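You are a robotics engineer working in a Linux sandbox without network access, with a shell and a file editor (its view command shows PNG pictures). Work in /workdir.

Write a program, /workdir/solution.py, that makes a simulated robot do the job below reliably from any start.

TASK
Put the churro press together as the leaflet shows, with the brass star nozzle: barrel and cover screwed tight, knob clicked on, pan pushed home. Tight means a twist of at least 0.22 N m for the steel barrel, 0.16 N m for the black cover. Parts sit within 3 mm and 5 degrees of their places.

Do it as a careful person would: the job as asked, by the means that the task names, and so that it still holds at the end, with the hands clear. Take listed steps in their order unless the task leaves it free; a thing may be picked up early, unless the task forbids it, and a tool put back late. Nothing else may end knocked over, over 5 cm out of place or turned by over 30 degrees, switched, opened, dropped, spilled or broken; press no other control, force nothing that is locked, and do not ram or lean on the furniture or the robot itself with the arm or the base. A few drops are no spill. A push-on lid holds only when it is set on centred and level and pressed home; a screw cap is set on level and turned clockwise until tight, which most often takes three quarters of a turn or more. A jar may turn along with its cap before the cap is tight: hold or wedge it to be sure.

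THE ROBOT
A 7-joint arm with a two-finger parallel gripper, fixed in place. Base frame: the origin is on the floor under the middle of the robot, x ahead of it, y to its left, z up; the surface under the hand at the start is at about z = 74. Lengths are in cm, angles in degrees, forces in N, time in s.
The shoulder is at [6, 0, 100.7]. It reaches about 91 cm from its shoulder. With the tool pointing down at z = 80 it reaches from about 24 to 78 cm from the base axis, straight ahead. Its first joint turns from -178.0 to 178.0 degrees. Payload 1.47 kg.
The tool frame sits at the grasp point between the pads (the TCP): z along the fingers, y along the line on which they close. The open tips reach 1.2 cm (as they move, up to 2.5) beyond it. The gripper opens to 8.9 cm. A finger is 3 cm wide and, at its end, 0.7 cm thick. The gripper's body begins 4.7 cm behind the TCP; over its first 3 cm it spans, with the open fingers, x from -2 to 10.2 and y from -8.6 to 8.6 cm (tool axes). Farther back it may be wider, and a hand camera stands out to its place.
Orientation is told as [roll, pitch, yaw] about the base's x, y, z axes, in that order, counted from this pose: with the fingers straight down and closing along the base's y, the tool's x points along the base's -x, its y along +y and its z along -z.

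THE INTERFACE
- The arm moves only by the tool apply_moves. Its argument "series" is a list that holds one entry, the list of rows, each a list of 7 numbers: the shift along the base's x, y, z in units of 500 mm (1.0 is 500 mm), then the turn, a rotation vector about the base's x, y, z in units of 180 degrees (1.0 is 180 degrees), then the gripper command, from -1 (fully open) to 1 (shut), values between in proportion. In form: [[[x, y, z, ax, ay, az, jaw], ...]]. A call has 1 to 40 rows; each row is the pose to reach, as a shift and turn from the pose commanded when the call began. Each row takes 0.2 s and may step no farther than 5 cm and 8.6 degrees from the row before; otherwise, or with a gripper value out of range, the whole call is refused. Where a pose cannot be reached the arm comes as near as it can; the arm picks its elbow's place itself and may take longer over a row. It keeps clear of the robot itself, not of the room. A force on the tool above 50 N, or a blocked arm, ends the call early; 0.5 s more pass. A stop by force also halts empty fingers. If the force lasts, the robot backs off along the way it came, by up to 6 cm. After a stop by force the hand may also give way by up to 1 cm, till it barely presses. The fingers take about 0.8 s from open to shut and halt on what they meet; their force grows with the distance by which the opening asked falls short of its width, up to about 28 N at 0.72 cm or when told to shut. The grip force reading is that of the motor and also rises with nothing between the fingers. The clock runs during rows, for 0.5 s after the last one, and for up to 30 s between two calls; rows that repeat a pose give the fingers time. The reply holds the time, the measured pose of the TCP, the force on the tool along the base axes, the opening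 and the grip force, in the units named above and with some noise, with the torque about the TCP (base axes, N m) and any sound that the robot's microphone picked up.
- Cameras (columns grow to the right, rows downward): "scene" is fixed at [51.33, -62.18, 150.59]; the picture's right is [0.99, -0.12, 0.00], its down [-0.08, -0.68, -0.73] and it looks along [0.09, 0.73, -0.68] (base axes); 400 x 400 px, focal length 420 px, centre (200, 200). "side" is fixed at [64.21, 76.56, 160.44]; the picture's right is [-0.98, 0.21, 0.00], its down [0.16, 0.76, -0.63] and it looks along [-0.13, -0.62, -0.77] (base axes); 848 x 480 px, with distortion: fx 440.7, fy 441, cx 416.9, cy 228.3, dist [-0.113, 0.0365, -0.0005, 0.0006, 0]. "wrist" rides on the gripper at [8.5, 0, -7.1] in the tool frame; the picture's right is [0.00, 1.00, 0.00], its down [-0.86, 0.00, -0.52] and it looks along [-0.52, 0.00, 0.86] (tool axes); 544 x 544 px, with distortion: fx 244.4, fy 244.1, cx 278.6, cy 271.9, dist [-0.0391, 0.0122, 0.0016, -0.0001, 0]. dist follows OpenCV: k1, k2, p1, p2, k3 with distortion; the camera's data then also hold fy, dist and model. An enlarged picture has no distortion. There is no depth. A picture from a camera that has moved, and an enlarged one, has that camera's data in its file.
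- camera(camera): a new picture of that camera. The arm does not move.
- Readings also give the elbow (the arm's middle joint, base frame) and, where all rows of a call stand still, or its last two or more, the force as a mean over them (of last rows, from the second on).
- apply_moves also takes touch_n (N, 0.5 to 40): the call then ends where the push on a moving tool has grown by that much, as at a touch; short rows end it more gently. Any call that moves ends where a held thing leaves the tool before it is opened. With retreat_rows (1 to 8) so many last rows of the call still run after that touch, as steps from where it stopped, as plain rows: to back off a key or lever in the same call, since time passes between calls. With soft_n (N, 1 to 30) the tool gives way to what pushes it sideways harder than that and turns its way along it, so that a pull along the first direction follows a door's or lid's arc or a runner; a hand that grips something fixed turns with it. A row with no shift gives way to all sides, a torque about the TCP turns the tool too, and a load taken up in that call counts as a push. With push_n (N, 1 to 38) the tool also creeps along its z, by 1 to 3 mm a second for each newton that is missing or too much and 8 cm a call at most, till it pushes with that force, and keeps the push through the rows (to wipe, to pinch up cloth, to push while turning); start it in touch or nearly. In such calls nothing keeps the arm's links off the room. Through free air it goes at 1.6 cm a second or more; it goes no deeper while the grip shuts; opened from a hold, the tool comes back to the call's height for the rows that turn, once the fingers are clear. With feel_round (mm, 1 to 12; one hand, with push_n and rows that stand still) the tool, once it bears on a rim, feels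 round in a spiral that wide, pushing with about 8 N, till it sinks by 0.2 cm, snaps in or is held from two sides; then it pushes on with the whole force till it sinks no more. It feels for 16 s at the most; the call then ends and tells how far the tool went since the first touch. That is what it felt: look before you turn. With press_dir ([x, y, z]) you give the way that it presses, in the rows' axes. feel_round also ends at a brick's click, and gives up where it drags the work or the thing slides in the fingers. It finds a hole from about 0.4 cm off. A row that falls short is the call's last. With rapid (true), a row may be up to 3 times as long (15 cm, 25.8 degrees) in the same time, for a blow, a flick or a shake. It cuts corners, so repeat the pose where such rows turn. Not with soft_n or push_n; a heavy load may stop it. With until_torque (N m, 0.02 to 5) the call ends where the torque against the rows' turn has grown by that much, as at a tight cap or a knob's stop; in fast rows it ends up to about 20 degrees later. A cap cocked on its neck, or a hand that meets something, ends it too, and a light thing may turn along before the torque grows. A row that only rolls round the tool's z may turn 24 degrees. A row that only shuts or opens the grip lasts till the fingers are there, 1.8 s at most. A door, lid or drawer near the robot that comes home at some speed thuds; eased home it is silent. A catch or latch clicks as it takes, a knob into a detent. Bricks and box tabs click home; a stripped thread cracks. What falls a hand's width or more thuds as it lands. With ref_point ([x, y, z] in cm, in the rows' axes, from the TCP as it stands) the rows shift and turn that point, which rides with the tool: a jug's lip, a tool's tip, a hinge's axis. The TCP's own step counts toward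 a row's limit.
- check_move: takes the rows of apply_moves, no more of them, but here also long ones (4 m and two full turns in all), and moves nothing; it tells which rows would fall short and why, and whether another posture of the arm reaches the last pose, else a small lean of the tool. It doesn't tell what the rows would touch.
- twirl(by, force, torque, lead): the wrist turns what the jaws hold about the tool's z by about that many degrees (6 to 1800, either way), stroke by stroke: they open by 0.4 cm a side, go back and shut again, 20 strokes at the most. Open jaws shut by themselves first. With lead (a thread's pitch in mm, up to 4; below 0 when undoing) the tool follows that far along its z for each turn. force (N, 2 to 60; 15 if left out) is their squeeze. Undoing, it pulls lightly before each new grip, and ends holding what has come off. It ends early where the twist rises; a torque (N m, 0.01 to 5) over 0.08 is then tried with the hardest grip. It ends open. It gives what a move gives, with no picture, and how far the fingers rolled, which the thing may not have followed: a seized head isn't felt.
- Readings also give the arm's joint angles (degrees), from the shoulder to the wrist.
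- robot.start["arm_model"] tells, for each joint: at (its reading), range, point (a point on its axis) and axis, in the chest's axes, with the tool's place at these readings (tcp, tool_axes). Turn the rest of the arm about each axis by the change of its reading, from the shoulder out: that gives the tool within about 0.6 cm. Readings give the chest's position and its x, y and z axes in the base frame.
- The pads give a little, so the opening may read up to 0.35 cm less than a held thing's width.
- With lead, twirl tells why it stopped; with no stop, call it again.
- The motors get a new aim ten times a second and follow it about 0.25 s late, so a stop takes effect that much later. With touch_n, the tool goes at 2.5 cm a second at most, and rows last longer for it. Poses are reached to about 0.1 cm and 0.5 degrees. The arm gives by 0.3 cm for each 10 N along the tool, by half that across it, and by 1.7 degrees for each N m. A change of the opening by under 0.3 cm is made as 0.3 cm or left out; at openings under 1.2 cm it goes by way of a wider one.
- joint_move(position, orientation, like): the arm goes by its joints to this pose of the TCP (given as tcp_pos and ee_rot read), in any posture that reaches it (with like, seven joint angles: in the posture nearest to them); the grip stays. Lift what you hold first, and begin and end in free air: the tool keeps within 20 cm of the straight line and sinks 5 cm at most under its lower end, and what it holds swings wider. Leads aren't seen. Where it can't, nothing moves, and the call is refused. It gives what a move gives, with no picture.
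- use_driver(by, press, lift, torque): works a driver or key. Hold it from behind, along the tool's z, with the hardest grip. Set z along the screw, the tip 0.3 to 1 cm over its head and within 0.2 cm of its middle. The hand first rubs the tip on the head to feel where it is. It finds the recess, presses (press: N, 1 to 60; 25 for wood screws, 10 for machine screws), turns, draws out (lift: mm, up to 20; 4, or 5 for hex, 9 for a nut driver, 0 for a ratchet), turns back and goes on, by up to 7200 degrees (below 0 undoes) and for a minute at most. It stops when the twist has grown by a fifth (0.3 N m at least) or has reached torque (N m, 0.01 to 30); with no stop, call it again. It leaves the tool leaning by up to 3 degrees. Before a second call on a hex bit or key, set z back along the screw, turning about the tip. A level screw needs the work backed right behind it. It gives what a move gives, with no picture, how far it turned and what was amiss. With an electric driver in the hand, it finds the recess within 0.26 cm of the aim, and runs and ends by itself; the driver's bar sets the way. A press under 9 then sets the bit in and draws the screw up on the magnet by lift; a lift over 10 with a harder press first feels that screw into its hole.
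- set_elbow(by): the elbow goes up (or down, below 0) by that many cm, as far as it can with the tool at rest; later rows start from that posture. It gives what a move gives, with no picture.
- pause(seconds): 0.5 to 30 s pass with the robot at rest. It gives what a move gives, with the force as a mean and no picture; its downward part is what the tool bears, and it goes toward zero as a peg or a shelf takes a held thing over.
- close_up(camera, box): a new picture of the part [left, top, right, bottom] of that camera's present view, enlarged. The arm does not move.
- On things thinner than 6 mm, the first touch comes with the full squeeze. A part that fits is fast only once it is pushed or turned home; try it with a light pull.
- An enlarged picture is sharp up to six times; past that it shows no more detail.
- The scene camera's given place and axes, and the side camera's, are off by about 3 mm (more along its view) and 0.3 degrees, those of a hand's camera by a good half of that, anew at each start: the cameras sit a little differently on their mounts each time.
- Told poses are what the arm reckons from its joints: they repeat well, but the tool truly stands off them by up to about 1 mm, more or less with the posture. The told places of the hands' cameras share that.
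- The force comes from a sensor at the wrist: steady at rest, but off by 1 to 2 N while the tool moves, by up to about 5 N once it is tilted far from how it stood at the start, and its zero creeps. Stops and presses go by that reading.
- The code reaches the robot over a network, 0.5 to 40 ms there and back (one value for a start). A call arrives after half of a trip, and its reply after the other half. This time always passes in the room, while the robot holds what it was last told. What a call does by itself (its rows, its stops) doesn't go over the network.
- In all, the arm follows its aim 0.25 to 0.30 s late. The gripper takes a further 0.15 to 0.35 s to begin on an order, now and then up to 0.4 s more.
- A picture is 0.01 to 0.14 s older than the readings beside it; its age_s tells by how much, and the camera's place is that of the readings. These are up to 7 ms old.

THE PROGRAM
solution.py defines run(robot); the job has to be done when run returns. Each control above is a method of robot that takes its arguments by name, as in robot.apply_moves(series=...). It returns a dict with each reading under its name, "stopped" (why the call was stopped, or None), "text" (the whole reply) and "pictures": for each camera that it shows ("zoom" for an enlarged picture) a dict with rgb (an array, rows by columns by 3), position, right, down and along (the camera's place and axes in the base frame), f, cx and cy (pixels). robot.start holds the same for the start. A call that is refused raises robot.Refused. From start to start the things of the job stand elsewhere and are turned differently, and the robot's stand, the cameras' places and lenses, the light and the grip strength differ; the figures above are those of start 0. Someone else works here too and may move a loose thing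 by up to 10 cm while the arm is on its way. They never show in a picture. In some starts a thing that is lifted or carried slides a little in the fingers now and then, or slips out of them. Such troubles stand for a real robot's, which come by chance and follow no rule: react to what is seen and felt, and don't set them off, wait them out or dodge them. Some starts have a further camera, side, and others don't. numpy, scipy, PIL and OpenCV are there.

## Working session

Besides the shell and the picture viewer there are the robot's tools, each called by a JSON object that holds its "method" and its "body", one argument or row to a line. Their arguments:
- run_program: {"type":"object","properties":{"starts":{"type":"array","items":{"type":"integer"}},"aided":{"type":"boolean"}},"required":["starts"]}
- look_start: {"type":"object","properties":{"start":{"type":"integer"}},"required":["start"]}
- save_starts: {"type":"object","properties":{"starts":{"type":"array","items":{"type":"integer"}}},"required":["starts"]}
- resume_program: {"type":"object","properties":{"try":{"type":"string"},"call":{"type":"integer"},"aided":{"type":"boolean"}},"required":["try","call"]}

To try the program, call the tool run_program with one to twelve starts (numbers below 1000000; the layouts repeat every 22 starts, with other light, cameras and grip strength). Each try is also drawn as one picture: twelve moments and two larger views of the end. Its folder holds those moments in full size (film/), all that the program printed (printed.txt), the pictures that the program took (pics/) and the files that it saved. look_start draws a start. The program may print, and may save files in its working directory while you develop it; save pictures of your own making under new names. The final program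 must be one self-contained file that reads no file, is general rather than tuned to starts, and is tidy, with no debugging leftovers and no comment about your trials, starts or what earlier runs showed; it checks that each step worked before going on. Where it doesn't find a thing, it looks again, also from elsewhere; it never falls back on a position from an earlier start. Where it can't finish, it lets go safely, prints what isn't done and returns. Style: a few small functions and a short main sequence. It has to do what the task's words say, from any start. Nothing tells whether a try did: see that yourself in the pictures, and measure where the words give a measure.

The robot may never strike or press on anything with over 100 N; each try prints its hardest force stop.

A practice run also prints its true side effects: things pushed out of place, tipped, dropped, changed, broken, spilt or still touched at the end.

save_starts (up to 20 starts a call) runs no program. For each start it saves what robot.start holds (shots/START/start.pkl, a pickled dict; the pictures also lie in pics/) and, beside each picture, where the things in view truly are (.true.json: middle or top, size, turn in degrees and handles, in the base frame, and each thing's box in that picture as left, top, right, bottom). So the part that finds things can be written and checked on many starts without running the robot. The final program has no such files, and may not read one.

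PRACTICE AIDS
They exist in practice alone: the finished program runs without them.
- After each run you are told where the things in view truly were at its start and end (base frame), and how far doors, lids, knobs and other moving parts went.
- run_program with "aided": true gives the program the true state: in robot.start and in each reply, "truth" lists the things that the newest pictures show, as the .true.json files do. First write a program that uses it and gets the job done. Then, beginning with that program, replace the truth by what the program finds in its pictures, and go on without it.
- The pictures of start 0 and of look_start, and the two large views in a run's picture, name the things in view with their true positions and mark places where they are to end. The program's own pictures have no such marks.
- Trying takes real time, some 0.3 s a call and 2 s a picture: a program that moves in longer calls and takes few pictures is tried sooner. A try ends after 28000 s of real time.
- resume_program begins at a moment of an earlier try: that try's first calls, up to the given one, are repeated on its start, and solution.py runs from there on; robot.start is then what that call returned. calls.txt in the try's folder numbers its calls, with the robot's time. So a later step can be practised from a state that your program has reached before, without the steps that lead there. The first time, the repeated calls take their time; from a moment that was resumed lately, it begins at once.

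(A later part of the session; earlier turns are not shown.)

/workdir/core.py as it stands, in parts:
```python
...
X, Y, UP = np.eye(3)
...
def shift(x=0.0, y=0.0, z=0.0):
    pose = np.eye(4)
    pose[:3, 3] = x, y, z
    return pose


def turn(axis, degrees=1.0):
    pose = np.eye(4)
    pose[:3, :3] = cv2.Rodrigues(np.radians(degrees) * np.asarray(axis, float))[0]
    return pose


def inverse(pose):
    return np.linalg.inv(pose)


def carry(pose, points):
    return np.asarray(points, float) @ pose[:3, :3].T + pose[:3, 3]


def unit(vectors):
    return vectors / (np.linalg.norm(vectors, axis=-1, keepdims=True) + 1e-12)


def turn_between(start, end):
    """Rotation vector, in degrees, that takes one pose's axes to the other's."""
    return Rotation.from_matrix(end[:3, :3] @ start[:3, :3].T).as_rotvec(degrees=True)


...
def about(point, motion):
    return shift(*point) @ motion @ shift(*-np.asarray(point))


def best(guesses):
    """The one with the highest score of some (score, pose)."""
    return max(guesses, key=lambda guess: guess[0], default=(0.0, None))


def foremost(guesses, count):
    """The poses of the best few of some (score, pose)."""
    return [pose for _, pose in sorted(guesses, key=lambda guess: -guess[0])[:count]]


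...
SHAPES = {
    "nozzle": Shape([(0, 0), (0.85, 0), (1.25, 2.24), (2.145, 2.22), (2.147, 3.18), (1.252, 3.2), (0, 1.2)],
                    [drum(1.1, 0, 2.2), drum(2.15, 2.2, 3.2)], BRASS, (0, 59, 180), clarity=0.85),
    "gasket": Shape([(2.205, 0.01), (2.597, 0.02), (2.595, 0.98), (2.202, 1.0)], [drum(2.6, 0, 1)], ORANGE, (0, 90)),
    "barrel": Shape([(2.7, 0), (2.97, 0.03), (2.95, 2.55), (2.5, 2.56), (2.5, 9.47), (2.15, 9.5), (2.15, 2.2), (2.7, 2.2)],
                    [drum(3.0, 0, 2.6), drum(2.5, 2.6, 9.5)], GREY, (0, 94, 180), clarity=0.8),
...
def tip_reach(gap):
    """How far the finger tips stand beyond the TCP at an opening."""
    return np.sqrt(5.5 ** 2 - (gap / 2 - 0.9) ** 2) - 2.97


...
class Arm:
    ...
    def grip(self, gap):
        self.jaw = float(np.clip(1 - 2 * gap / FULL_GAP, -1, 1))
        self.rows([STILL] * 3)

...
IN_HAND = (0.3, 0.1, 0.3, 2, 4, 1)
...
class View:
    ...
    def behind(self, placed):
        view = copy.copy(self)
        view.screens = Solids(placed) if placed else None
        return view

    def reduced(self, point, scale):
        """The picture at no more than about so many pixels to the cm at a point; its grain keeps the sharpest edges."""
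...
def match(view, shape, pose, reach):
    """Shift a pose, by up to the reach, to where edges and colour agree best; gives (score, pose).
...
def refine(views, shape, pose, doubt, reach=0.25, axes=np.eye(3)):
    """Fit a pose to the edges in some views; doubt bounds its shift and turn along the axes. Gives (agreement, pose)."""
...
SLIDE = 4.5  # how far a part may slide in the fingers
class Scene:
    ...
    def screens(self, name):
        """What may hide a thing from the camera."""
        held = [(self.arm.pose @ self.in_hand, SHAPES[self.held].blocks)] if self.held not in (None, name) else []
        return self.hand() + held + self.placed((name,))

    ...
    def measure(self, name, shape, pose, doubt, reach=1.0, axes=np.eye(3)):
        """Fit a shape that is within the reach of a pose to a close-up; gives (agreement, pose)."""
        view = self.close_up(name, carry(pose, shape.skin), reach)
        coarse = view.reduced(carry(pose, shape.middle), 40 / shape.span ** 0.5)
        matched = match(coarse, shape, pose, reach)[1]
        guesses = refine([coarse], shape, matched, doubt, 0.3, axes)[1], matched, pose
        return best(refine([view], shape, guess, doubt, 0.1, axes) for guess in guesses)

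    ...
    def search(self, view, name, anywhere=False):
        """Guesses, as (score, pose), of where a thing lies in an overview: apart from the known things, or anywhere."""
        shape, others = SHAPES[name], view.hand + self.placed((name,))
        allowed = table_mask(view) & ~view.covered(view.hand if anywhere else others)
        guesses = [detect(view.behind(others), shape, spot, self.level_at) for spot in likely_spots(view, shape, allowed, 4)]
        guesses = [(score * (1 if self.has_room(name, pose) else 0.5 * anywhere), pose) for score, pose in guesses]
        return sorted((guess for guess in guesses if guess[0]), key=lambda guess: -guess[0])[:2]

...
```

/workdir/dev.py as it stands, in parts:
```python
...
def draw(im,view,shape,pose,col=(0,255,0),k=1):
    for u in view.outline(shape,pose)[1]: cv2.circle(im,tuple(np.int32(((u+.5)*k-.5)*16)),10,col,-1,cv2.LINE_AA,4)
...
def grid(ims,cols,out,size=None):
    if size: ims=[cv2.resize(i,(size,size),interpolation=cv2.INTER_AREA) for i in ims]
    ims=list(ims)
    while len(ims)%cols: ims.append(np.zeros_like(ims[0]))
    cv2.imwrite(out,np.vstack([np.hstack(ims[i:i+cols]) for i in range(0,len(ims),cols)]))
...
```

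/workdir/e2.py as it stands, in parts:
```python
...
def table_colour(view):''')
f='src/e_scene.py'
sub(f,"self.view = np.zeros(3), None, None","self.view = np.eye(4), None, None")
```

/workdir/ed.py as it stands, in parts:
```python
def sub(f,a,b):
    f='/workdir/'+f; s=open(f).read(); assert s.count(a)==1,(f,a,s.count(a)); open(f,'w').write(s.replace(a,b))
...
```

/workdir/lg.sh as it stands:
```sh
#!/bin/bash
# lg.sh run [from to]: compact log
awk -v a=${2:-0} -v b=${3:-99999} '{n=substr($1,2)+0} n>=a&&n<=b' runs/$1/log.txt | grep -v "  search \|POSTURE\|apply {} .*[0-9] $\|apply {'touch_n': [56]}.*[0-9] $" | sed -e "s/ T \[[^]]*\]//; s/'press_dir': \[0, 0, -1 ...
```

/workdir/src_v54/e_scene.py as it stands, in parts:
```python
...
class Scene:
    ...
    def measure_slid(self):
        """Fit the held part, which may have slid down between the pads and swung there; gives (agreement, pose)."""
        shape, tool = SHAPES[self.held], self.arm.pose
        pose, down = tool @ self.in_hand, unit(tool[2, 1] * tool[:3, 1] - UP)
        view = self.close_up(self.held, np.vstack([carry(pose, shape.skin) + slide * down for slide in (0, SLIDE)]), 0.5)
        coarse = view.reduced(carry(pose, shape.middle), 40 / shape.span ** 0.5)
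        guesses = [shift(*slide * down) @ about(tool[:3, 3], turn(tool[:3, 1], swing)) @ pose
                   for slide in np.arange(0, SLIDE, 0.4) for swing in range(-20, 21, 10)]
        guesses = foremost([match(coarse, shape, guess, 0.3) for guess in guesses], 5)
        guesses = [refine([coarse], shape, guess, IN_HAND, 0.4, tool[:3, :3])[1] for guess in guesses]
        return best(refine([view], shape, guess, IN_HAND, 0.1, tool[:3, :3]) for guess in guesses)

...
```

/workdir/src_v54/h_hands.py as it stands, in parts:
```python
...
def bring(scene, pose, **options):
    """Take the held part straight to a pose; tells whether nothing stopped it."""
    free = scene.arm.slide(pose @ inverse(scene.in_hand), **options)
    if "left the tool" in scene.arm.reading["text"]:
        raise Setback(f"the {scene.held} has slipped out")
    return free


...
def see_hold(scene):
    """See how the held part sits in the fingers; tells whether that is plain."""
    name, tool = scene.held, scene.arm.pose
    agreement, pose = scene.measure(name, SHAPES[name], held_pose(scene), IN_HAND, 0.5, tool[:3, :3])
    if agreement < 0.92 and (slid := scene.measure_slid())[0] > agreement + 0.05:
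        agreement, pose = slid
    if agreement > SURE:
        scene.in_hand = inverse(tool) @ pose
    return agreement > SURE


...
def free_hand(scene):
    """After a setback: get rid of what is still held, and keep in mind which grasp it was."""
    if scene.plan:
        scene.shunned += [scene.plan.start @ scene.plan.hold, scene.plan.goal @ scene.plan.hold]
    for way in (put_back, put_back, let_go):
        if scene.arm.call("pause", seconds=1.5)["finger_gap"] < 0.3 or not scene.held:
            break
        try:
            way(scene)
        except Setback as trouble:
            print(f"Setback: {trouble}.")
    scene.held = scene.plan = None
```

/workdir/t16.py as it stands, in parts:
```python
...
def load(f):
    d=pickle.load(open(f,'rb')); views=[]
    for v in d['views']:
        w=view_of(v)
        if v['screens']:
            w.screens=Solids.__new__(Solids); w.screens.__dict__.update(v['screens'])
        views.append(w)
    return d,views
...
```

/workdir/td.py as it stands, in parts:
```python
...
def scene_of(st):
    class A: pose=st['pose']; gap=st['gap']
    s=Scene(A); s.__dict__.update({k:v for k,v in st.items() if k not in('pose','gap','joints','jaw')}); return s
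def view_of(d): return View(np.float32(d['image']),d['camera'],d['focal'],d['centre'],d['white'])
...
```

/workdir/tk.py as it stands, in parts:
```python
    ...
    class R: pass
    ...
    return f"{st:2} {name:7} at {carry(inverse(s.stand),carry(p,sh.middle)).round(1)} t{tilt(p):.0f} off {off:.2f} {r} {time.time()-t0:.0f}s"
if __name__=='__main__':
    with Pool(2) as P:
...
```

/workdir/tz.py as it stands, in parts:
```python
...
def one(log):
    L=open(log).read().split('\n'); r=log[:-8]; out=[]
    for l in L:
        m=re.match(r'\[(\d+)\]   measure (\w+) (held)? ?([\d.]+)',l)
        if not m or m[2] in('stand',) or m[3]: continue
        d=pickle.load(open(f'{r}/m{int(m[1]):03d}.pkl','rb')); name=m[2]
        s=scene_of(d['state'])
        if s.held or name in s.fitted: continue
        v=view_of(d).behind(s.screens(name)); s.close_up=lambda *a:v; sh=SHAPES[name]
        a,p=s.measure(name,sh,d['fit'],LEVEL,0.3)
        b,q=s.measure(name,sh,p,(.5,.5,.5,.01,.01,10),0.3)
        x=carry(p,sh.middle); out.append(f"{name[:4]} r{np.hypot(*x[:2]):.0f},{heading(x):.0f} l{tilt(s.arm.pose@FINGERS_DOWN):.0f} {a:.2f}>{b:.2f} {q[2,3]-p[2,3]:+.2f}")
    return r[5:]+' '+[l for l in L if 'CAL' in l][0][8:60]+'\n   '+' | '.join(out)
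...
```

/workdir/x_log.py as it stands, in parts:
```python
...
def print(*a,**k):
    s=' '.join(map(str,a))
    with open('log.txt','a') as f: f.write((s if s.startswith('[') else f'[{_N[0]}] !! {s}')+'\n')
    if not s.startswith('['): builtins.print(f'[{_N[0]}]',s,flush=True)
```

View /workdir/v/a.jpg

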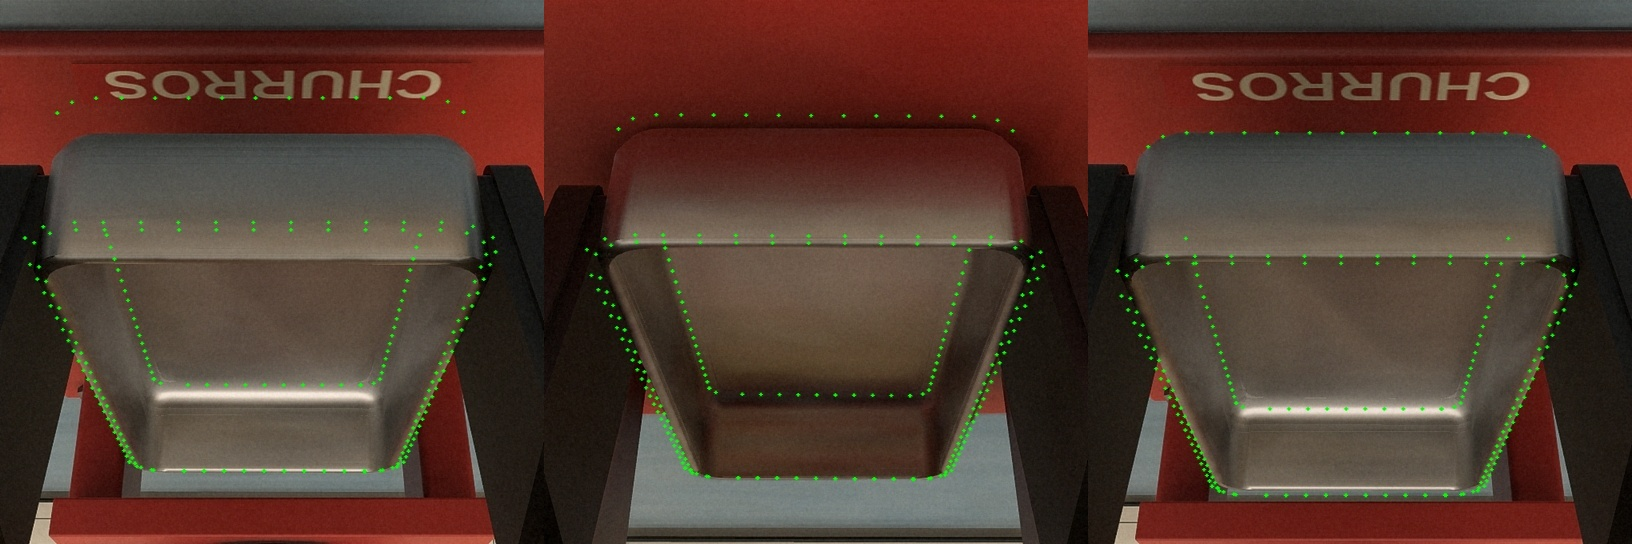

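```bash
cd /workdir && cat > t17.py <<'E'
from tk import *
import core
def items(name,held):
    out=[]
    for lg in sorted(glob.glob('runs/04[18]_*/log.txt')+glob.glob('runs/05[125]_*/log.txt')):
        for l in open(lg):
            m=re.match(r'\[(\d+)\]   measure (\w+) (held)? ',l)
            if m and m[2]==name and bool(m[3])==held: out.append(lg.replace('log.txt',f'm{int(m[1]):03d}.pkl'))
    return out
def remeasure(f,shape=None):
    d=pickle.load(open(f,'rb')); s=scene_of(d['state']); name=d['name']; shape=shape or SHAPES[name]
    v=view_of(d).behind(s.screens(name)); s.close_up=lambda *a:v
    a,p=s.measure(name,shape,d['guess'],d['doubt'],d['reach'],d['axes'])
    ax=d['axes']
    return a,ax.T@(carry(p,shape.middle)-carry(d['guess'],shape.middle)),ax.T@turn_between(d['guess'],p),v,p
def one(f):
    a,dd,t,v,p=remeasure(f); return np.r_[a,dd,t]
if __name__=='__main__':
    F=items('pan',True)
    with Pool(2) as P: R=np.array(P.map(one,F))
    print(len(F),'mean',R.mean(0),'\nstd',R.std(0))
    for f,r in zip(F,R):
        if r[0]<0.88 or abs(r[1])>0.25: print(f,r.round(2))
E
time python3 t17.py; cat fitp.py | head -50
```

```text
79 mean [ 1.009  0.047  0.011 -0.041 -0.001  0.285  0.006] 
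std [0.094 0.182 0.096 0.096 0.624 0.58  0.289]
runs/041_start31/m322.pkl [ 0.84  0.23  0.   -0.15  0.67  0.41  0.17]
runs/048_start40/m526.pkl [ 0.75 -0.26  0.08  0.02  0.49 -0.56 -0.06]
runs/048_start40/m529.pkl [0.86 0.66 0.06 0.01 0.02 2.04 0.4 ]
runs/048_start43/m360.pkl [ 1.06 -0.31  0.12  0.04  0.35  0.03  0.31]
runs/048_start47/m513.pkl [ 1.08  0.33  0.15 -0.26 -0.29  0.12 -0.23]
runs/051_start52/m518.pkl [ 0.84 -0.11  0.13 -0.18 -0.27 -1.19 -0.31]
runs/051_start54/m449.pkl [ 0.85  0.02  0.05  0.01  0.64  0.31 -0.1 ]
runs/052_start65/m644.pkl [ 0.85  0.15 -0.07 -0.01 -1.44 -1.06 -0.35]
runs/052_start71/m741.pkl [ 0.77  0.68 -0.09  0.05 -0.04  1.61  0.  ]
runs/052_start71/m744.pkl [ 0.74  0.67 -0.09  0.06  0.02  1.54 -0.03]
runs/052_start71/m787.pkl [ 0.91 -0.27 -0.07 -0.14 -0.39 -1.49 -0.21]
runs/055_start74/m450.pkl [ 0.85  0.03  0.08  0.01 -0.22  0.92  0.11]
runs/055_start79/m576.pkl [ 0.81  0.2  -0.07  0.14 -0.26  1.63  0.08]
runs/055_start80/m731.pkl [ 1.    0.4  -0.08 -0.05 -0.27  0.69 -0.28]
from td import *
import core
from scipy.optimize import minimize
# fit the plunger's head from lying views
def mk(h,c,c2): return Shape([(0, 0), (2.1-c, 0.01),(2.1,c), (2.1, h-c2),(2.1-c2,h), (0.7, h+0.01), (0.7, 10.37), (0.4, 10.45), (0.4, 13.0), (0, 13.1)],[drum(2.1, 0, 1.3)], GREY, (0, 98))
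ims=[]
sh=mk(1.6,0.3,0.05)
for st,k in ((0,1),(2,1),(5,1),(1,2),(12,2),(6,0)):
    d=pickle.load(open(f'/workdir/runs/035_start{st}/drop_plunger.pkl','rb')); t=d['truth']; c=d['closeups'][k]
    s=scene_of(c['state']); v=view_of(c)
    cands=[]
    for yaw in np.arange(-8,9,2):
      for base in range(0,360,90):
        p=sh.resting(*t['centre'][:2],TABLE,97.6,t['yaw']+base+yaw); cands.append(match(v.reduced(p[:3,3],16),sh,p,0.3))
    cands.sort(key=lambda g:-g[0])
    a,p=best(refine(v,sh,g[1],LEVEL,None,0.15) for g in cands[:6])
    print(st,round(a,2),cands[0][0],carry(p,sh.middle)-t['centre'],heading(p[:,2]),t['yaw'])
    im=bgr(v,2.4); draw(im,v,sh,p,None,(0,0,255),2.4); u=np.int32(v.project(carry(p,[0,0,1]))*2.4); x,y=np.clip(u-220,0,1305-440); ims.append(im[y:y+440,x:x+440])
grid(ims,3,'v/a.png',600)
real	0m8.041s
user	0m15.263s
sys	0m0.343s
```

```bash
cd /workdir && cat > t18.py <<'E'
from t17 import *
ims=[]
for f in sys.argv[1:]:
    f='runs/'+f+'.pkl'; a,dd,t,v,p=remeasure(f); d=pickle.load(open(f,'rb')); sh=SHAPES[d['name']]
    im=bgr(v,1); draw(im,v,sh,d['guess'],(0,0,255)); draw(im,v,sh,p,(0,255,0)); ims.append(im); print(f,a,dd,t)
grid(ims,3,'v/a.jpg',544)
E
python3 t18.py 052_start71/m741 048_start40/m526 048_start40/m529 055_start79/m576 051_start54/m449 055_start80/m731
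```

```text
runs/052_start71/m741.pkl 0.7666486979369447 [ 0.68  -0.091  0.051] [-0.044  1.607  0.001]
runs/048_start40/m526.pkl 0.7515300422703628 [-0.258  0.079  0.024] [ 0.488 -0.558 -0.056]
runs/048_start40/m529.pkl 0.8553383818191772 [0.663 0.057 0.007] [0.025 2.036 0.397]
runs/055_start79/m576.pkl 0.8105722601095176 [ 0.196 -0.07   0.141] [-0.256  1.627  0.079]
runs/051_start54/m449.pkl 0.8503563125168443 [0.017 0.048 0.014] [ 0.64   0.307 -0.104]
runs/055_start80/m731.pkl 0.9969178345271743 [ 0.403 -0.082 -0.049] [-0.268  0.693 -0.277]
```

View /workdir/v/a.jpg

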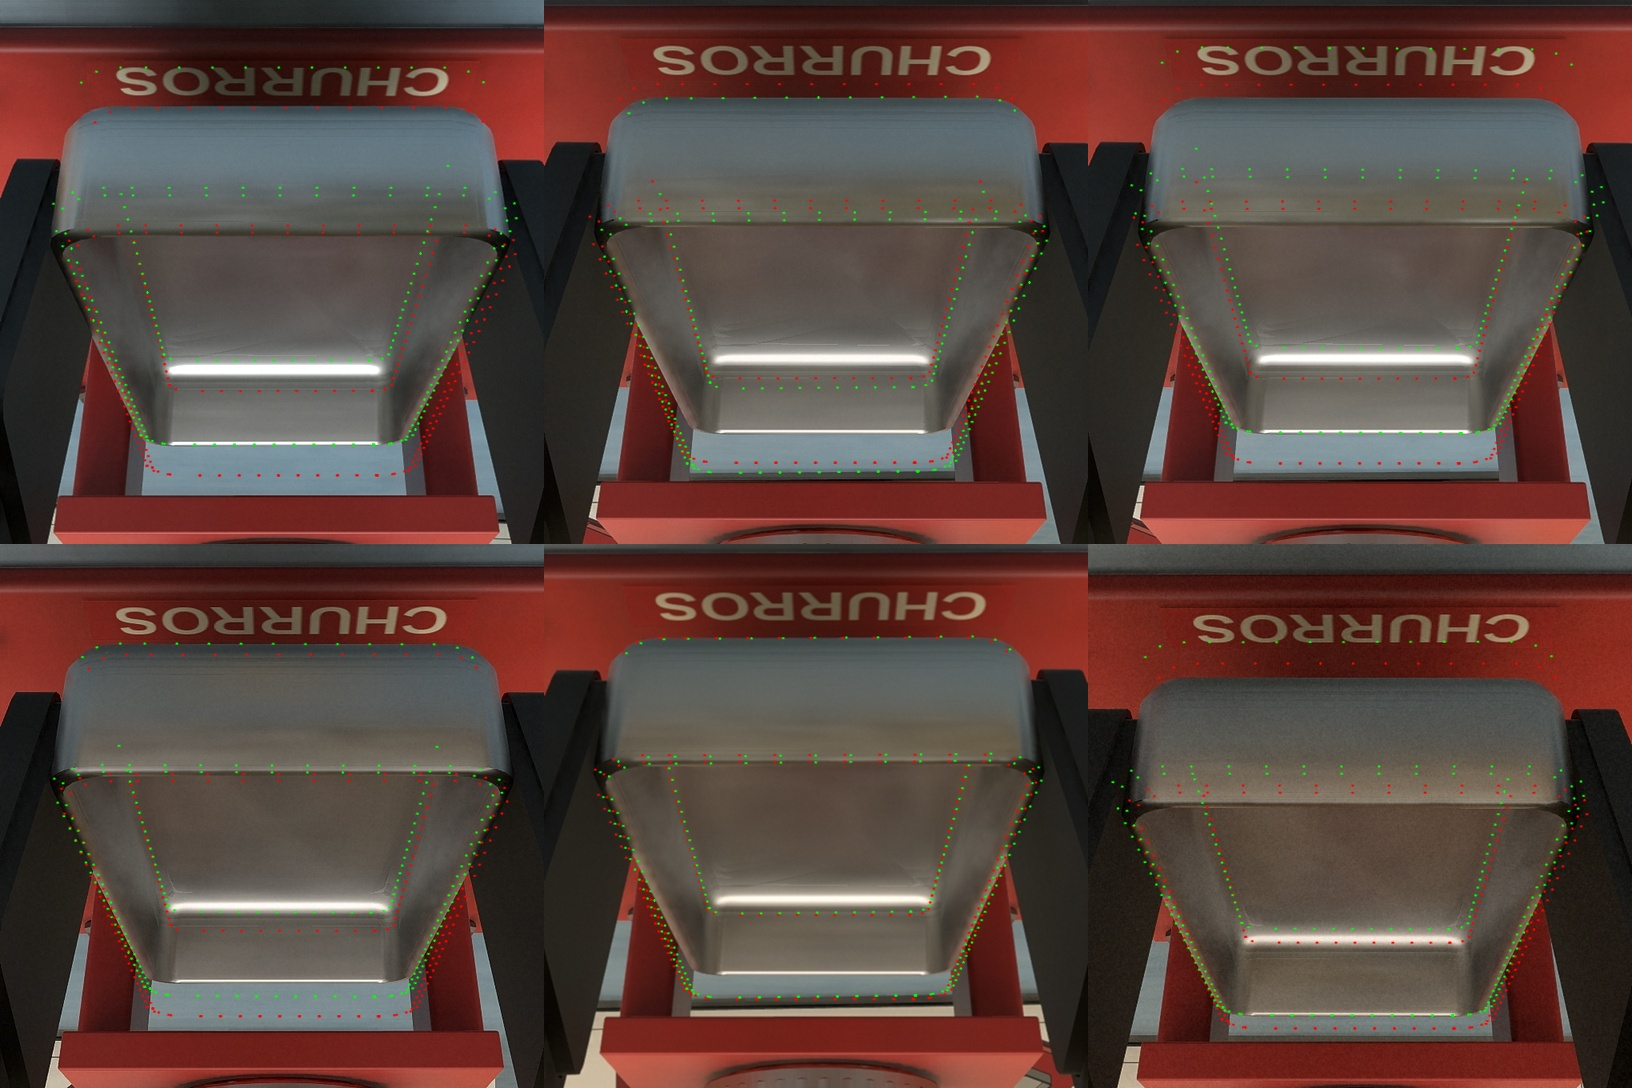

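```bash
cd /workdir && cat > t19.py <<'E'
from t17 import *
def slid(self,view,slides,step,n=5):
    shape, tool = SHAPES[self.held], self.arm.pose
    pose, down = tool @ self.in_hand, unit(tool[2, 1] * tool[:3, 1] - UP)
    coarse = view.reduced(carry(pose, shape.middle), 40 / shape.span ** 0.5)
    pads = carry(tool, (tip_reach(self.arm.gap) - 0.7) * UP)
    guesses = [shift(*slide * down) @ about(pads, turn(tool[:3, 1], swing)) @ pose
               for slide in slides for swing in range(-20, 21, step)]
    guesses = foremost([match(coarse, shape, guess, 0.3) for guess in guesses], n)
    guesses = [refine([coarse], shape, guess, IN_HAND, 0.4, tool[:3, :3])[1] for guess in guesses]
    return best(refine([view], shape, guess, IN_HAND, 0.1, tool[:3, :3]) for guess in guesses)
def two(f):
    a,dd,t,v,p=remeasure(f); d=pickle.load(open(f,'rb')); s=scene_of(d['state']); sh=SHAPES[d['name']]; ax=d['axes']; t0=time.time()
    b,q=slid(s,v,np.arange(0,SLIDE,0.4),4)
    return np.r_[a,dd,t,b,ax.T@(carry(q,sh.middle)-carry(d['guess'],sh.middle)),ax.T@turn_between(d['guess'],q),time.time()-t0]
if __name__=='__main__':
  for name in sys.argv[1:]:
    F=items(name,True)
    with Pool(2) as P: R=np.array(P.map(two,F))
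    print(name,len(F),'median',np.median(R,0).round(2))
    for f,r in zip(F,R):
        if r[0]<0.88 or r[7]>r[0]+0.05: print(f[5:-4],r[:7].round(2).tolist(),r[7:14].round(2).tolist())
E
time python3 t19.py pan
```

```text
pan 79 median [ 1.02  0.03  0.   -0.01  0.02  0.31  0.    1.03  0.04  0.01 -0.02  0.01  0.36  0.02  2.18]
041_start31/m322 [0.84, 0.23, 0.0, -0.15, 0.67, 0.41, 0.17] [1.02, 0.29, -0.02, -0.26, 0.21, 0.31, -0.24]
048_start40/m526 [0.75, -0.26, 0.08, 0.02, 0.49, -0.56, -0.06] [1.0, -0.03, 0.07, 0.26, 0.05, 4.28, 0.22]
048_start40/m529 [0.86, 0.66, 0.06, 0.01, 0.02, 2.04, 0.4] [0.99, -0.03, 0.07, 0.28, 0.11, 4.28, 0.28]
048_start45/m456 [0.97, -0.02, -0.01, 0.02, -0.02, -0.45, -0.04] [1.07, -0.34, -0.03, 0.1, 1.41, 0.89, 0.35]
051_start50/m489 [0.92, -0.05, 0.0, 0.03, 0.07, 0.52, -0.29] [1.17, -0.17, 0.04, 0.15, -0.18, -2.16, 0.13]
051_start51/m505 [1.02, 0.16, -0.11, 0.21, 0.0, 0.68, -0.15] [1.09, 0.2, -0.11, 0.26, 0.0, 0.57, -0.13]
051_start52/m518 [0.84, -0.11, 0.13, -0.18, -0.27, -1.19, -0.31] [0.94, -0.05, 0.14, -0.02, -0.37, 0.86, -0.57]
051_start54/m449 [0.85, 0.02, 0.05, 0.01, 0.64, 0.31, -0.1] [0.97, 0.15, 0.07, 0.14, -0.05, 3.05, -0.07]
052_start65/m644 [0.85, 0.15, -0.07, -0.01, -1.44, -1.06, -0.35] [0.87, 0.15, -0.07, -0.01, -1.49, -1.13, -0.45]
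052_start71/m741 [0.77, 0.68, -0.09, 0.05, -0.04, 1.61, 0.0] [1.0, 0.23, -0.14, 0.15, -0.02, 3.71, -0.15]
052_start71/m744 [0.74, 0.67, -0.09, 0.06, 0.02, 1.54, -0.03] [1.07, 0.22, -0.13, 0.16, -0.05, 3.68, -0.14]
055_start74/m450 [0.85, 0.03, 0.08, 0.01, -0.22, 0.92, 0.11] [0.96, -0.04, 0.08, 0.03, -0.2, 1.27, 0.14]
055_start78/m488 [0.97, -0.21, 0.14, -0.02, 0.34, 0.13, -0.07] [1.08, -0.2, 0.1, -0.14, -0.01, 0.43, -0.23]
055_start79/m576 [0.81, 0.2, -0.07, 0.14, -0.26, 1.63, 0.08] [1.0, 0.39, -0.04, 0.11, 0.33, 3.71, 0.34]
055_start80/m696 [0.99, -0.04, 0.06, 0.01, -2.1, 0.32, 0.16] [1.13, -0.16, 0.06, 0.01, -3.03, 0.28, 0.16]
055_start80/m731 [1.0, 0.4, -0.08, -0.05, -0.27, 0.69, -0.28] [1.08, -0.16, -0.08, 0.17, -0.02, 2.13, 0.16]
real	1m34.191s
user	3m6.104s
sys	0m0.427s
```

```bash
cd /workdir && time python3 t19.py nozzle barrel plunger 2>&1 | cut -c1-150
```

```text
nozzle 69 median [ 0.97 -0.05  0.03  0.05  0.03  0.42  0.    0.98 -0.03  0.03  0.06 -0.04  0.42 -0.    1.75]
048_start49/m048 [0.88, -0.09, 0.05, 0.1, 0.13, -0.22, 0.0] [0.93, 0.01, 0.06, 0.02, 0.99, 0.39, 0.01]
barrel 143 median [ 1.01 -0.03 -0.   -0.01 -0.05 -0.03  0.    0.98 -0.05 -0.    0.01 -0.02 -0.09  0.    2.13]
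041_start26/m125 [0.85, 0.14, 0.13, 0.03, -0.53, -0.95, 0.16] [0.89, 0.18, 0.14, -0.07, -0.21, -2.27, 0.07]
041_start28/m186 [0.84, 0.05, -0.07, 0.02, -0.02, 1.09, 0.01] [0.83, 0.05, -0.07, 0.02, -0.06, 0.09, 0.04]
048_start38/m181 [0.72, 0.18, -0.0, 0.36, -0.3, -0.93, 0.09] [0.9, 0.02, 0.01, 0.43, -0.01, -1.02, 0.0]
048_start46/m188 [0.87, -0.34, -0.03, 0.1, -0.09, 1.35, -0.06] [0.88, -0.34, -0.03, 0.1, -0.09, 1.35, -0.06]
048_start47/m239 [0.5, 0.06, 0.5, 0.25, -0.22, 0.09, -0.15] [0.7, -0.54, -0.16, 1.1, 0.72, 12.03, 0.38]
048_start47/m242 [0.52, 0.11, 0.48, 0.37, -0.22, 0.65, -0.15] [0.6, -1.82, -0.32, 1.47, 0.11, 7.93, 0.06]
048_start48/m125 [0.88, 0.1, 0.05, -0.03, -0.48, -1.16, 0.14] [0.91, 0.09, 0.05, -0.03, -0.44, -1.39, 0.14]
048_start49/m129 [0.87, -0.13, 0.1, 0.07, 0.0, 1.65, 0.0] [0.88, -0.13, 0.1, 0.07, 0.0, 1.65, 0.01]
051_start51/m157 [0.88, -0.02, 0.05, -0.08, 0.25, -0.0, -0.17] [0.88, -0.02, 0.05, -0.08, 0.25, 0.0, -0.17]
051_start51/m270 [0.56, 0.1, -0.03, 0.25, 0.06, 0.23, 0.0] [0.97, -0.01, -0.06, 0.66, -0.39, -0.3, -0.0]
051_start52/m225 [0.85, 0.02, -0.07, -0.01, -0.49, -0.44, 0.15] [0.81, 0.02, -0.07, -0.01, -0.45, -0.44, 0.13]
051_start54/m176 [0.52, -0.41, 0.33, -0.2, -1.45, 1.67, 0.31] [0.61, -0.86, 0.06, 0.49, -0.03, -13.56, 0.01]
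051_start54/m179 [0.55, -0.56, 0.29, -0.08, -0.52, -2.21, 0.11] [0.58, 0.22, -0.2, 0.45, -0.2, -5.23, 0.04]
051_start59/m118 [0.73, -0.08, -0.09, -0.08, 0.32, 2.14, -0.1] [0.89, -0.11, -0.1, 0.03, -0.05, 3.38, 0.02]
051_start59/m121 [0.75, -0.08, -0.09, -0.09, 0.33, 2.22, -0.1] [0.87, -0.1, -0.1, 0.02, -0.03, 3.38, 0.01]
052_start63/m169 [0.84, 0.12, 0.05, -0.1, 0.12, -1.31, -0.05] [0.84, 0.12, 0.05, -0.1, 0.12, -1.31, -0.05]
052_start65/m206 [0.82, -0.23, -0.05, 0.28, -0.22, -0.5, -0.1] [0.82, -0.23, -0.05, 0.28, -0.22, -0.5, -0.1]
052_start70/m245 [0.51, -0.15, -0.05, 0.06, -0.12, 0.3, -0.05] [0.67, -0.45, -0.06, 0.26, 0.14, 0.63, 0.06]
052_start70/m248 [0.62, -0.3, -0.04, 0.15, -0.17, 0.32, -0.07] [0.67, -0.46, -0.06, 0.27, 0.1, 0.67, 0.04]
052_start71/m168 [0.57, -0.08, -0.08, -0.17, 0.44, 0.0, 0.63] [0.97, -0.35, 0.04, 0.48, 0.27, 4.04, 0.29]
052_start71/m171 [0.5, -0.03, 0.09, -0.21, -0.11, 0.6, -0.15] [0.96, -0.34, 0.04, 0.47, 0.31, 4.06, 0.33]
055_start78/m208 [0.59, -0.13, 0.06, 0.11, -0.52, 0.53, -0.0] [1.01, -0.07, 0.07, 2.63, 0.24, -0.29, 0.0]
055_start80/m327 [0.66, -0.24, 0.08, -0.32, 0.62, 0.15, 0.87] [0.88, -0.65, -0.03, 0.46, -0.05, 2.59, -0.06]
055_start81/m165 [0.85, -0.39, 0.12, -0.23, 0.07, 0.33, -0.02] [0.84, -0.26, 0.13, -0.18, 0.54, 0.59, -0.16]
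055_start82/m226 [0.92, -0.03, -0.12, -0.01, 0.09, -2.03, -0.02] [1.06, -0.08, -0.09, 0.15, 0.57, -0.7, -0.12]
055_start84/m339 [0.85, 0.11, 0.09, 0.11, -0.3, -0.13, 0.06] [0.85, 0.11, 0.09, 0.11, -0.3, -0.12, 0.06]
055_start85/m200 [0.84, 0.1, -0.0, 0.01, -0.06, -3.7, 0.02] [0.84, 0.1, -0.0, 0.01, -0.05, -3.7, 0.02]
plunger 73 median [ 1.   -0.08  0.03  0.08  0.07  0.61  0.    1.01 -0.1   0.    0.09  0.06  0.62  0.    1.81]
048_start38/m246 [0.91, -0.18, -0.14, 0.51, 0.07, 1.27, 0.0] [1.05, -0.13, -0.14, 0.56, 0.12, 0.4, 0.0]
048_start43/m194 [0.93, -0.25, 0.1, 0.39, 0.18, 0.52, 0.01] [1.06, -0.19, 0.1, 0.46, 0.09, -0.32, 0.0]
048_start46/m255 [0.46, 0.1, 0.15, 0.15, 0.41, 0.92, 0.02] [1.05, -0.89, 0.1, 3.34, 0.17, 0.2, 0.01]
052_start64/m406 [0.53, 0.43, 0.11, 0.14, 0.3, -0.01, 0.01] [0.94, -0.74, 0.05, 3.62, -0.47, 0.14, -0.02]
052_start67/m390 [0.48, 0.42, 0.2, 0.16, 0.53, 0.61, 0.02] [1.03, -0.7, 0.13, 3.55, 0.19, 0.67, 0.01]
052_start69/m452 [0.87, -0.06, 0.06, 0.04, -0.52, -0.48, 0.11] [0.88, -0.06, 0.06, 0.04, -0.52, -0.51, 0.12]
052_start70/m397 [0.86, 0.34, -0.06, 0.15, -0.15, -1.37, 0.1] [0.8, -0.11, -0.07, 0.26, -0.2, -0.35, 0.14]
052_start70/m431 [0.87, 0.06, 0.05, 0.12, 0.82, -1.43, -0.17] [0.91, 0.01, 0.05, 0.37, 0.8, -1.05, -0.18]
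052_start71/m326 [0.72, -0.29, 0.03, -0.18, 0.31, 0.58, -0.09] [0.51, -2.48, -0.29, 3.12, -2.61, -22.0, 0.85]
055_start75/m353 [0.44, 0.21, 0.07, 0.09, 0.41, 0.91, 0.02] [1.01, -0.77, 0.0, 3.11, 0.06, 0.7, 0.0]
055_start80/m435 [0.82, -0.14, 0.09, 0.05, -0.01, -0.56, 0.01] [0.83, -0.14, 0.09, 0.05, -0.01, -0.49, 0.01]
055_start81/m310 [0.85, -0.17, -0.08, -0.04, 0.39, 0.13, -0.08] [0.82, -0.09, -0.08, 0.09, 0.37, -1.62, -0.08]
055_start82/m329 [0.9, 0.03, -0.14, 0.0, -0.01, -0.13, -0.0] [0.95, 0.18, -0.14, -0.07, 0.0, -0.43, -0.0]
055_start85/m521 [0.46, -0.07, 0.06, 0.04, -0.44, 0.04, -0.02] [1.03, -0.54, 0.09, 3.07, 0.2, 0.94, 0.01]
055_start85/m595 [0.86, -0.06, 0.12, -0.02, 0.18, -0.08, 0.26] [0.87, -0.06, 0.12, -0.02, 0.21, -0.07, 0.26]
real	5m7.120s
user	10m5.408s
sys	0m1.129s
```

```bash
cd /workdir && time python3 t19.py gasket cover disc knob 2>&1 | cut -c1-150
```

```text
gasket 129 median [ 0.98 -0.01  0.01 -0.02 -0.18 -0.22 -0.    0.98 -0.01  0.01 -0.02 -0.16 -0.22  0.    1.92]
041_start32/m159 [0.58, -0.54, -0.45, -0.13, 0.36, 0.58, -0.0] [0.66, -0.47, -0.36, 0.06, 3.43, -21.96, -0.28]
048_start45/m115 [0.68, -0.04, -0.14, -0.0, -3.76, -2.42, -0.0] [1.01, -0.11, -0.09, 0.21, -6.85, -0.09, 0.01]
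051_start52/m127 [0.7, -0.25, 0.02, 0.16, -2.7, 0.31, -0.01] [0.74, -0.12, 0.01, 0.02, -3.22, 2.17, -0.06]
051_start52/m132 [0.39, -0.46, -0.28, -0.04, -1.6, -0.36, 0.02] [0.35, -1.15, 0.25, -0.21, 0.83, -23.7, -0.09]
051_start52/m135 [0.39, -0.39, -0.29, -0.19, -1.35, -1.17, 0.02] [0.4, -1.11, 0.22, -0.3, 1.43, -24.49, -0.15]
051_start54/m084 [0.63, -0.07, -0.07, 0.01, 3.84, -2.4, 0.0] [1.01, -0.11, -0.11, 0.2, 6.55, 0.24, 0.12]
051_start54/m124 [0.71, -0.17, -0.01, 0.07, -1.43, 0.75, -0.0] [0.97, 0.02, 0.01, -0.28, -6.62, 0.14, 0.13]
052_start68/m196 [0.67, 0.13, 0.11, -0.02, 2.52, -2.72, 0.0] [0.98, 0.06, 0.07, 0.2, 5.77, -0.26, -0.0]
052_start69/m085 [0.69, 0.18, -0.09, 0.05, -4.69, -2.42, -0.0] [0.91, 0.06, -0.08, 0.35, -7.25, -0.72, -0.15]
cover 68 median [ 1.02 -0.   -0.01 -0.    0.   -0.27 -0.    1.02 -0.   -0.01 -0.    0.01 -0.29 -0.    1.61]
disc 57 median [ 1.03  0.    0.   -0.01  0.04 -0.05 -0.    1.03  0.    0.   -0.01  0.04 -0.05 -0.    1.5 ]
knob 79 median [ 1.02 -0.04  0.02  0.01  0.    1.03 -0.    1.02 -0.04  0.02  0.01 -0.01  1.02 -0.    2.07]
055_start78/m376 [0.86, 0.04, 0.03, 0.15, 0.4, -0.59, -0.08] [0.81, 0.06, 0.0, 0.17, -0.25, -2.2, 0.06]
real	5m35.234s
user	10m57.965s
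sys	0m1.456s
```

```bash
cd /workdir && diff -r src src_v54; python3 - <<'E'
from ed import *
sub('src/e_scene.py','''        guesses = [shift(*slide * down) @ about(tool[:3, 3], turn(tool[:3, 1], swing)) @ pose
                   for slide in np.arange(0, SLIDE, 0.4) for swing in range(-20, 21, 10)]
''','''        pads = carry(tool, (tip_reach(self.arm.gap) - 0.7) * UP)
        guesses = [shift(*slide * down) @ about(pads, turn(tool[:3, 1], swing)) @ pose
                   for slide in np.arange(0, SLIDE, 0.4) for swing in range(-20, 21, 4)]
''')
sub('src/h_hands.py','''    if agreement < 0.92 and (slid''','''    if agreement * SHAPES[name].clarity < 0.85 and (slid''')
sub('src/h_hands.py','''    free = scene.arm.slide(pose @ inverse(scene.in_hand), **options)
    if "left the tool" in scene.arm.reading["text"]:
''','''    gap = scene.arm.gap
    free = scene.arm.slide(pose @ inverse(scene.in_hand), **options)
    if "left the tool" in scene.arm.reading["text"] or scene.arm.gap < gap - 0.5:
''')
sub('src/h_hands.py','''            print(f"Setback: {trouble}.")
    scene.held = scene.plan = None
''','''            print(f"Setback: {trouble}.")
    if scene.held:
        scene.arm.grip(scene.plan.opening)
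    scene.held = scene.plan = None
''')
E
diff -r src src_v54; ./build.sh x_log.py && python3 -c "import solution"; ./lg.sh 055_start85 415 600 | cut -c1-170 | grep -v "apply {'touch_n': [34]}"
```

```text
diff -r src/e_scene.py src_v54/e_scene.py
89,91c89,90
<         pads = carry(tool, (tip_reach(self.arm.gap) - 0.7) * UP)
<         guesses = [shift(*slide * down) @ about(pads, turn(tool[:3, 1], swing)) @ pose
<                    for slide in np.arange(0, SLIDE, 0.4) for swing in range(-20, 21, 4)]
---
>         guesses = [shift(*slide * down) @ about(tool[:3, 3], turn(tool[:3, 1], swing)) @ pose
>                    for slide in np.arange(0, SLIDE, 0.4) for swing in range(-20, 21, 10)]
diff -r src/h_hands.py src_v54/h_hands.py
15d14
<     gap = scene.arm.gap
17c16
<     if "left the tool" in scene.arm.reading["text"] or scene.arm.gap < gap - 0.5:
---
>     if "left the tool" in scene.arm.reading["text"]:
102c101
<     if agreement * SHAPES[name].clarity < 0.85 and (slid := scene.measure_slid())[0] > agreement + 0.05:
---
>     if agreement < 0.92 and (slid := scene.measure_slid())[0] > agreement + 0.05:
164,165d162
<     if scene.held:
<         scene.arm.grip(scene.plan.opening)
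[415] measure plunger 0.83 at [56.54 -6.9 76.32] d [ 0.08 -0.02 -0. ] 
[420] apply {'touch_n': 15} [50.51 -6.7 80.36] F [ 0.9 -1. -0.8] gap 1.36 28.6 
[421] joint {} [51.16 -6.76 85.78] F [ 0.8 -1. 0. ] gap 0.0 20.8 stopped: the held thing left the tool
[421] !! Setback: the arm was stopped on its way: the held thing left the tool
[422] pause {'seconds': 1.5} [51.17 -6.76 85.77] F [ 1. -1. -0.1] gap 0.0 21.1 
[422] == move plunger cpu 125 t 792.1
[432] STOCK {'plunger': (45.0, -5.4, 98, 0.53)}
[440] STUDY plunger 0.42 spot [44.72 -6.43 75.35] mid [44.93 -5.73 75.34] tilt 98 low -0.07 off 0.09 views 3
[440] PLAN plunger cost 19.6 final False from [51.32 -6.79 76.32] tilt 98 pick[lean 59 cam -9] put[lean 40 cam -48] goal [40. 36. 74.] tcp [ 1.43 -0. 5.14] open 3.0
[441] !! Setback: no clear way for the arm.
[442] pause {'seconds': 1.5} [ 46.21 -10.14 94.77] F [ 1. -0.8 0. ] gap 3.03 0.1 
[442] == move plunger cpu 136 t 829.3
[454] STUDY plunger 0.42 spot [44.93 -5.73 75.35] mid [44.94 -5.75 75.39] tilt 98 low -0.04 off 0.15 views 3
[454] PLAN plunger cost 23.0 final False from [51.33 -6.81 76.32] tilt 98 pick[lean 32 cam 168] put[lean 70 cam 42] goal [40. 36. 74.] tcp [-2.06 0. 4.68] open 3.0
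[459] measure plunger 0.85 at [51.44 -6.84 76.32] d [ 0.11 -0.01 0. ] 
[464] apply {'touch_n': 15} [46.62 -5.5 80.57] F [ 1. -1. -0.6] gap 1.39 27.7 
[466] REFUSED joint_move {'position': [53.84765235712537, 8.064896075616815, 91.39536315881125], 'orientation': [32.10112020791125, -27.638536877445137, -45.1307667948211
[470] REFUSED joint_move {'position': [47.03575520333119, 14.946666726968232, 88.0076198252563], 'orientation': [25.842284256088004, 13.94479989271747, -64.09081431848563
[481] measure plunger held 0.92 at [40.29 36.15 78.31] d [0.3 0.13 0. ] turn [0.09 1.56 0.06]
[485] == move plunger cpu 145 t 896.6
[507] STUDY plunger 0.73 spot [40. 36. 80.55] mid [39.84 35.86 80.46] tilt 0 low -0.10 off 0.10 views 3
[507] PLAN plunger cost 0.9 final True from [39.84 35.86 74. ] tilt 0 pick[lean 10 cam 45] put[lean 10 cam 30] goal [66.15 4.9 82.4 ] tcp [-0.18 0. 10.41] open 3.0
[511] measure plunger 1.00 at [39.84 35.9 74. ] d [-0. 0.04 -0. ] 
[516] apply {'touch_n': 15} [39.73 35.73 87.39] F [ 1.1 -0.8 -0.8] gap 0.82 28.0 
[516] == fit plunger cpu 150 t 940.8
[519] !! Setback: the plunger has slipped.
[520] pause {'seconds': 1.5} [ 61.35 2.28 102.25] F [ 1. -0.9 -0.7] gap 0.82 27.8 
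[521] measure plunger held 0.46 at [61.48 2.29 91.8 ] d [-0.07 0.06 0.04] turn [-0.44 0.04 -0.02]
[522] SLID? plunger 1.05 d [-0.55 0.1 3.07] turn [0.16 0.93 0.01]
[523] apply {'touch_n': 15} [ 61.36 2.18 105.26] F [ 1.4 -1. -0.7] gap 0.82 27.2 
[531] pause {'seconds': 1.5} [39.4 35.61 91.45] F [ 1.2 -0.8 0. ] gap 2.99 0.0 
[531] == move plunger cpu 151 t 966.9
[546] STUDY plunger 0.74 spot [40. 36. 80.55] mid [40.02 35.92 80.4 ] tilt 0 low -0.16 off 0.16 views 3
[546] PLAN plunger cost 1.0 final True from [40.02 35.92 74. ] tilt 0 pick[lean 10 cam 15] put[lean 10 cam -30] goal [66.15 4.9 82.4 ] tcp [-0.18 0. 10.41] open 3.0
[550] measure plunger 1.01 at [40. 35.93 74. ] d [-0.02 0.01 -0. ] 
[555] apply {'touch_n': 15} [39.87 35.9 87.47] F [ 1.5 -0.7 -0.6] gap 1.39 28.2 
[555] == fit plunger cpu 156 t 1004.0
[557] joint {} [ 60.31 11.29 100.64] F [ 1.8 -3.4 1.6] gap 0.0 22.6 stopped: the held thing left the tool
[557] !! Setback: the arm was stopped on its way: the held thing left the tool
[558] pause {'seconds': 1.5} [ 59.97 12.4 100.36] F [ 1.2 -0.7 -0.2] gap 0.0 23.1 
[558] == move plunger cpu 156 t 1008.4
[567] STOCK {'plunger': (57.6, 19.2, 98, 0.58)}
[578] STUDY plunger 0.39 spot [57.64 18.55 75.35] mid [57.62 18.91 75.52] tilt 97 low 0.05 off 0.32 views 3
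[581] measure plunger 0.87 at [64.08 19.47 76.29] d [-0.01 0.02 -0.07] turn [ 0.03 -0.2 -0.71]
[581] PLAN plunger cost 41.2 final False from [64.06 19.46 76.32] tilt 98 pick[lean 15 cam 7] put[lean 2 cam 42] goal [44.82 40.33 76.32] tcp [ 2.42 -0. 9.99] open 3.0
[585] measure plunger 0.80 at [64.08 19.48 76.32] d [0.02 0.01 0. ] 
[590] apply {'touch_n': 15} [53.92 18.06 80.15] F [ 0.9 -0.3 -0.9] gap 1.39 28.5 
[595] measure plunger held 0.86 at [44.85 40.14 80.4 ] d [-0.06 0.12 -0.02] turn [ 0.18 -0.08 0.26]
[596] SLID? plunger 0.81 d [-0.05 0.12 0.1 ] turn [ 0.19 -1.31 0.29]
[600] == move plunger cpu 166 t 1071.5
```

```bash
cd /workdir && sed -i 's/has slipped out")/has slipped")/' src/h_hands.py && cat > t20.py <<'E'
import glob,re,numpy as np,collections
rows=collections.defaultdict(list)
for lg in sorted(glob.glob('runs/039_*/log.txt')+glob.glob('runs/04[18]_*/log.txt')+glob.glob('runs/05[125]_*/log.txt')):
    name=None; pend=None; study=None
    for l in open(lg):
        m=re.search(r'== move (\w+)',l)
        if m: name=m[1]
        if 'FORCED DROP' in l:
            p=[float(x) for x in re.search(r'\[([^\]]*)\]\s*$',l)[1].split()]; pend=('F',name,p)
        elif 'left the tool' in l and 'stopped' in l and 'Setback' not in l and pend is None:
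            p=[float(x) for x in re.search(r'\} \[([^\]]*)\]',l)[1].split()]; pend=('R',name,p)
        elif pend and ('STUDY' in l):
            m=re.search(r'STUDY \w+ ([\d.]+) spot \[[^\]]*\] mid \[([^\]]*)\]',l); study=[float(x) for x in m[2].split()]
        elif pend and ('PLAN' in l or 'nowhere' in l or 'push_n' in l):
            d=np.hypot(*(np.array(study)-pend[2])[:2]) if study and 'nowhere' not in l else 999
            rows[pend[1],pend[0]].append((round(pend[2][2]-74),round(d))); pend=study=None
for k in sorted(rows): print(k,len(rows[k]),sorted(rows[k]))
E
python3 t20.py
```

```text
('barrel', 'F') 11 [(8, 6), (9, 5), (10, 7), (10, 9), (10, 13), (14, 3), (14, 11), (14, 57), (16, 9), (16, 9), (16, 11)]
('barrel', 'R') 22 [(8, 3), (11, 2), (11, 5), (14, 2), (15, 7), (16, 13), (17, 1), (17, 3), (17, 13), (17, 21), (18, 18), (19, 14), (19, 30), (20, 4), (20, 5), (20, 12), (20, 21), (21, 22), (21, 24), (23, 13), (26, 23), (26, 24)]
('cover', 'F') 13 [(5, 0), (5, 2), (16, 6), (18, 999), (19, 3), (19, 5), (21, 999), (22, 4), (24, 4), (24, 999), (25, 8), (25, 25), (25, 32)]
('cover', 'R') 5 [(8, 1), (8, 1), (8, 1), (14, 1), (18, 12)]
('disc', 'F') 11 [(5, 0), (6, 0), (10, 0), (11, 0), (14, 3), (15, 1), (20, 0), (22, 8), (23, 0), (24, 5), (25, 7)]
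('disc', 'R') 1 [(5, 0)]
('gasket', 'F') 11 [(4, 1), (5, 2), (6, 3), (7, 15), (8, 1), (11, 12), (12, 1), (12, 4), (12, 11), (12, 13), (14, 14)]
('gasket', 'R') 56 [(3, 3), (6, 3), (11, 1), (11, 999), (11, 999), (12, 30), (12, 999), (12, 999), (12, 999), (12, 999), (12, 999), (12, 999), (12, 999), (12, 999), (12, 999), (12, 999), (12, 999), (12, 999), (12, 999), (12, 999), (12, 999), (12, 999), (12, 999), (12, 999), (12, 999), (12, 999), (12, 999), (12, 999), (12, 999), (12, 999), (12, 999), (12, 999), (12, 999), (12, 999), (12, 999), (12, 999), (12, 999), (12, 999), (12, 999), (12, 999), (12, 999), (12, 999), (12, 999), (12, 999), (12, 999), (12, 999), (12, 999), (12, 999), (12, 999), (12, 999), (13, 999), (13, 999), (13, 999), (13, 999), (14, 3), (18, 6)]
('knob', 'F') 11 [(11, 1), (14, 8), (15, 1), (18, 3), (19, 9), (20, 15), (21, 8), (21, 36), (23, 3), (24, 4), (24, 8)]
('knob', 'R') 4 [(6, 1), (21, 26), (22, 7), (25, 9)]
('nozzle', 'F') 12 [(5, 0), (6, 0), (6, 2), (7, 2), (9, 7), (11, 2), (11, 7), (11, 10), (12, 4), (12, 999), (13, 15), (14, 9)]
('nozzle', 'R') 8 [(7, 1), (14, 3), (14, 4), (14, 31), (17, 2), (17, 12), (21, 3), (23, 3)]
('pan', 'F') 10 [(4, 0), (5, 0), (5, 1), (6, 0), (6, 0), (8, 1), (10, 1), (11, 0), (17, 1), (25, 16)]
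('pan', 'R') 18 [(5, 4), (6, 4), (7, 5), (8, 2), (8, 3), (8, 3), (9, 3), (11, 1), (13, 3), (14, 0), (14, 3), (14, 4), (14, 5), (16, 3), (16, 4), (23, 4), (29, 5), (29, 12)]
('plunger', 'F') 15 [(10, 28), (10, 30), (12, 0), (15, 11), (16, 11), (20, 13), (21, 11), (21, 12), (22, 0), (23, 12), (25, 7), (25, 21), (25, 30), (26, 13), (26, 19)]
('plunger', 'R') 3 [(12, 6), (22, 13), (27, 8)]
```

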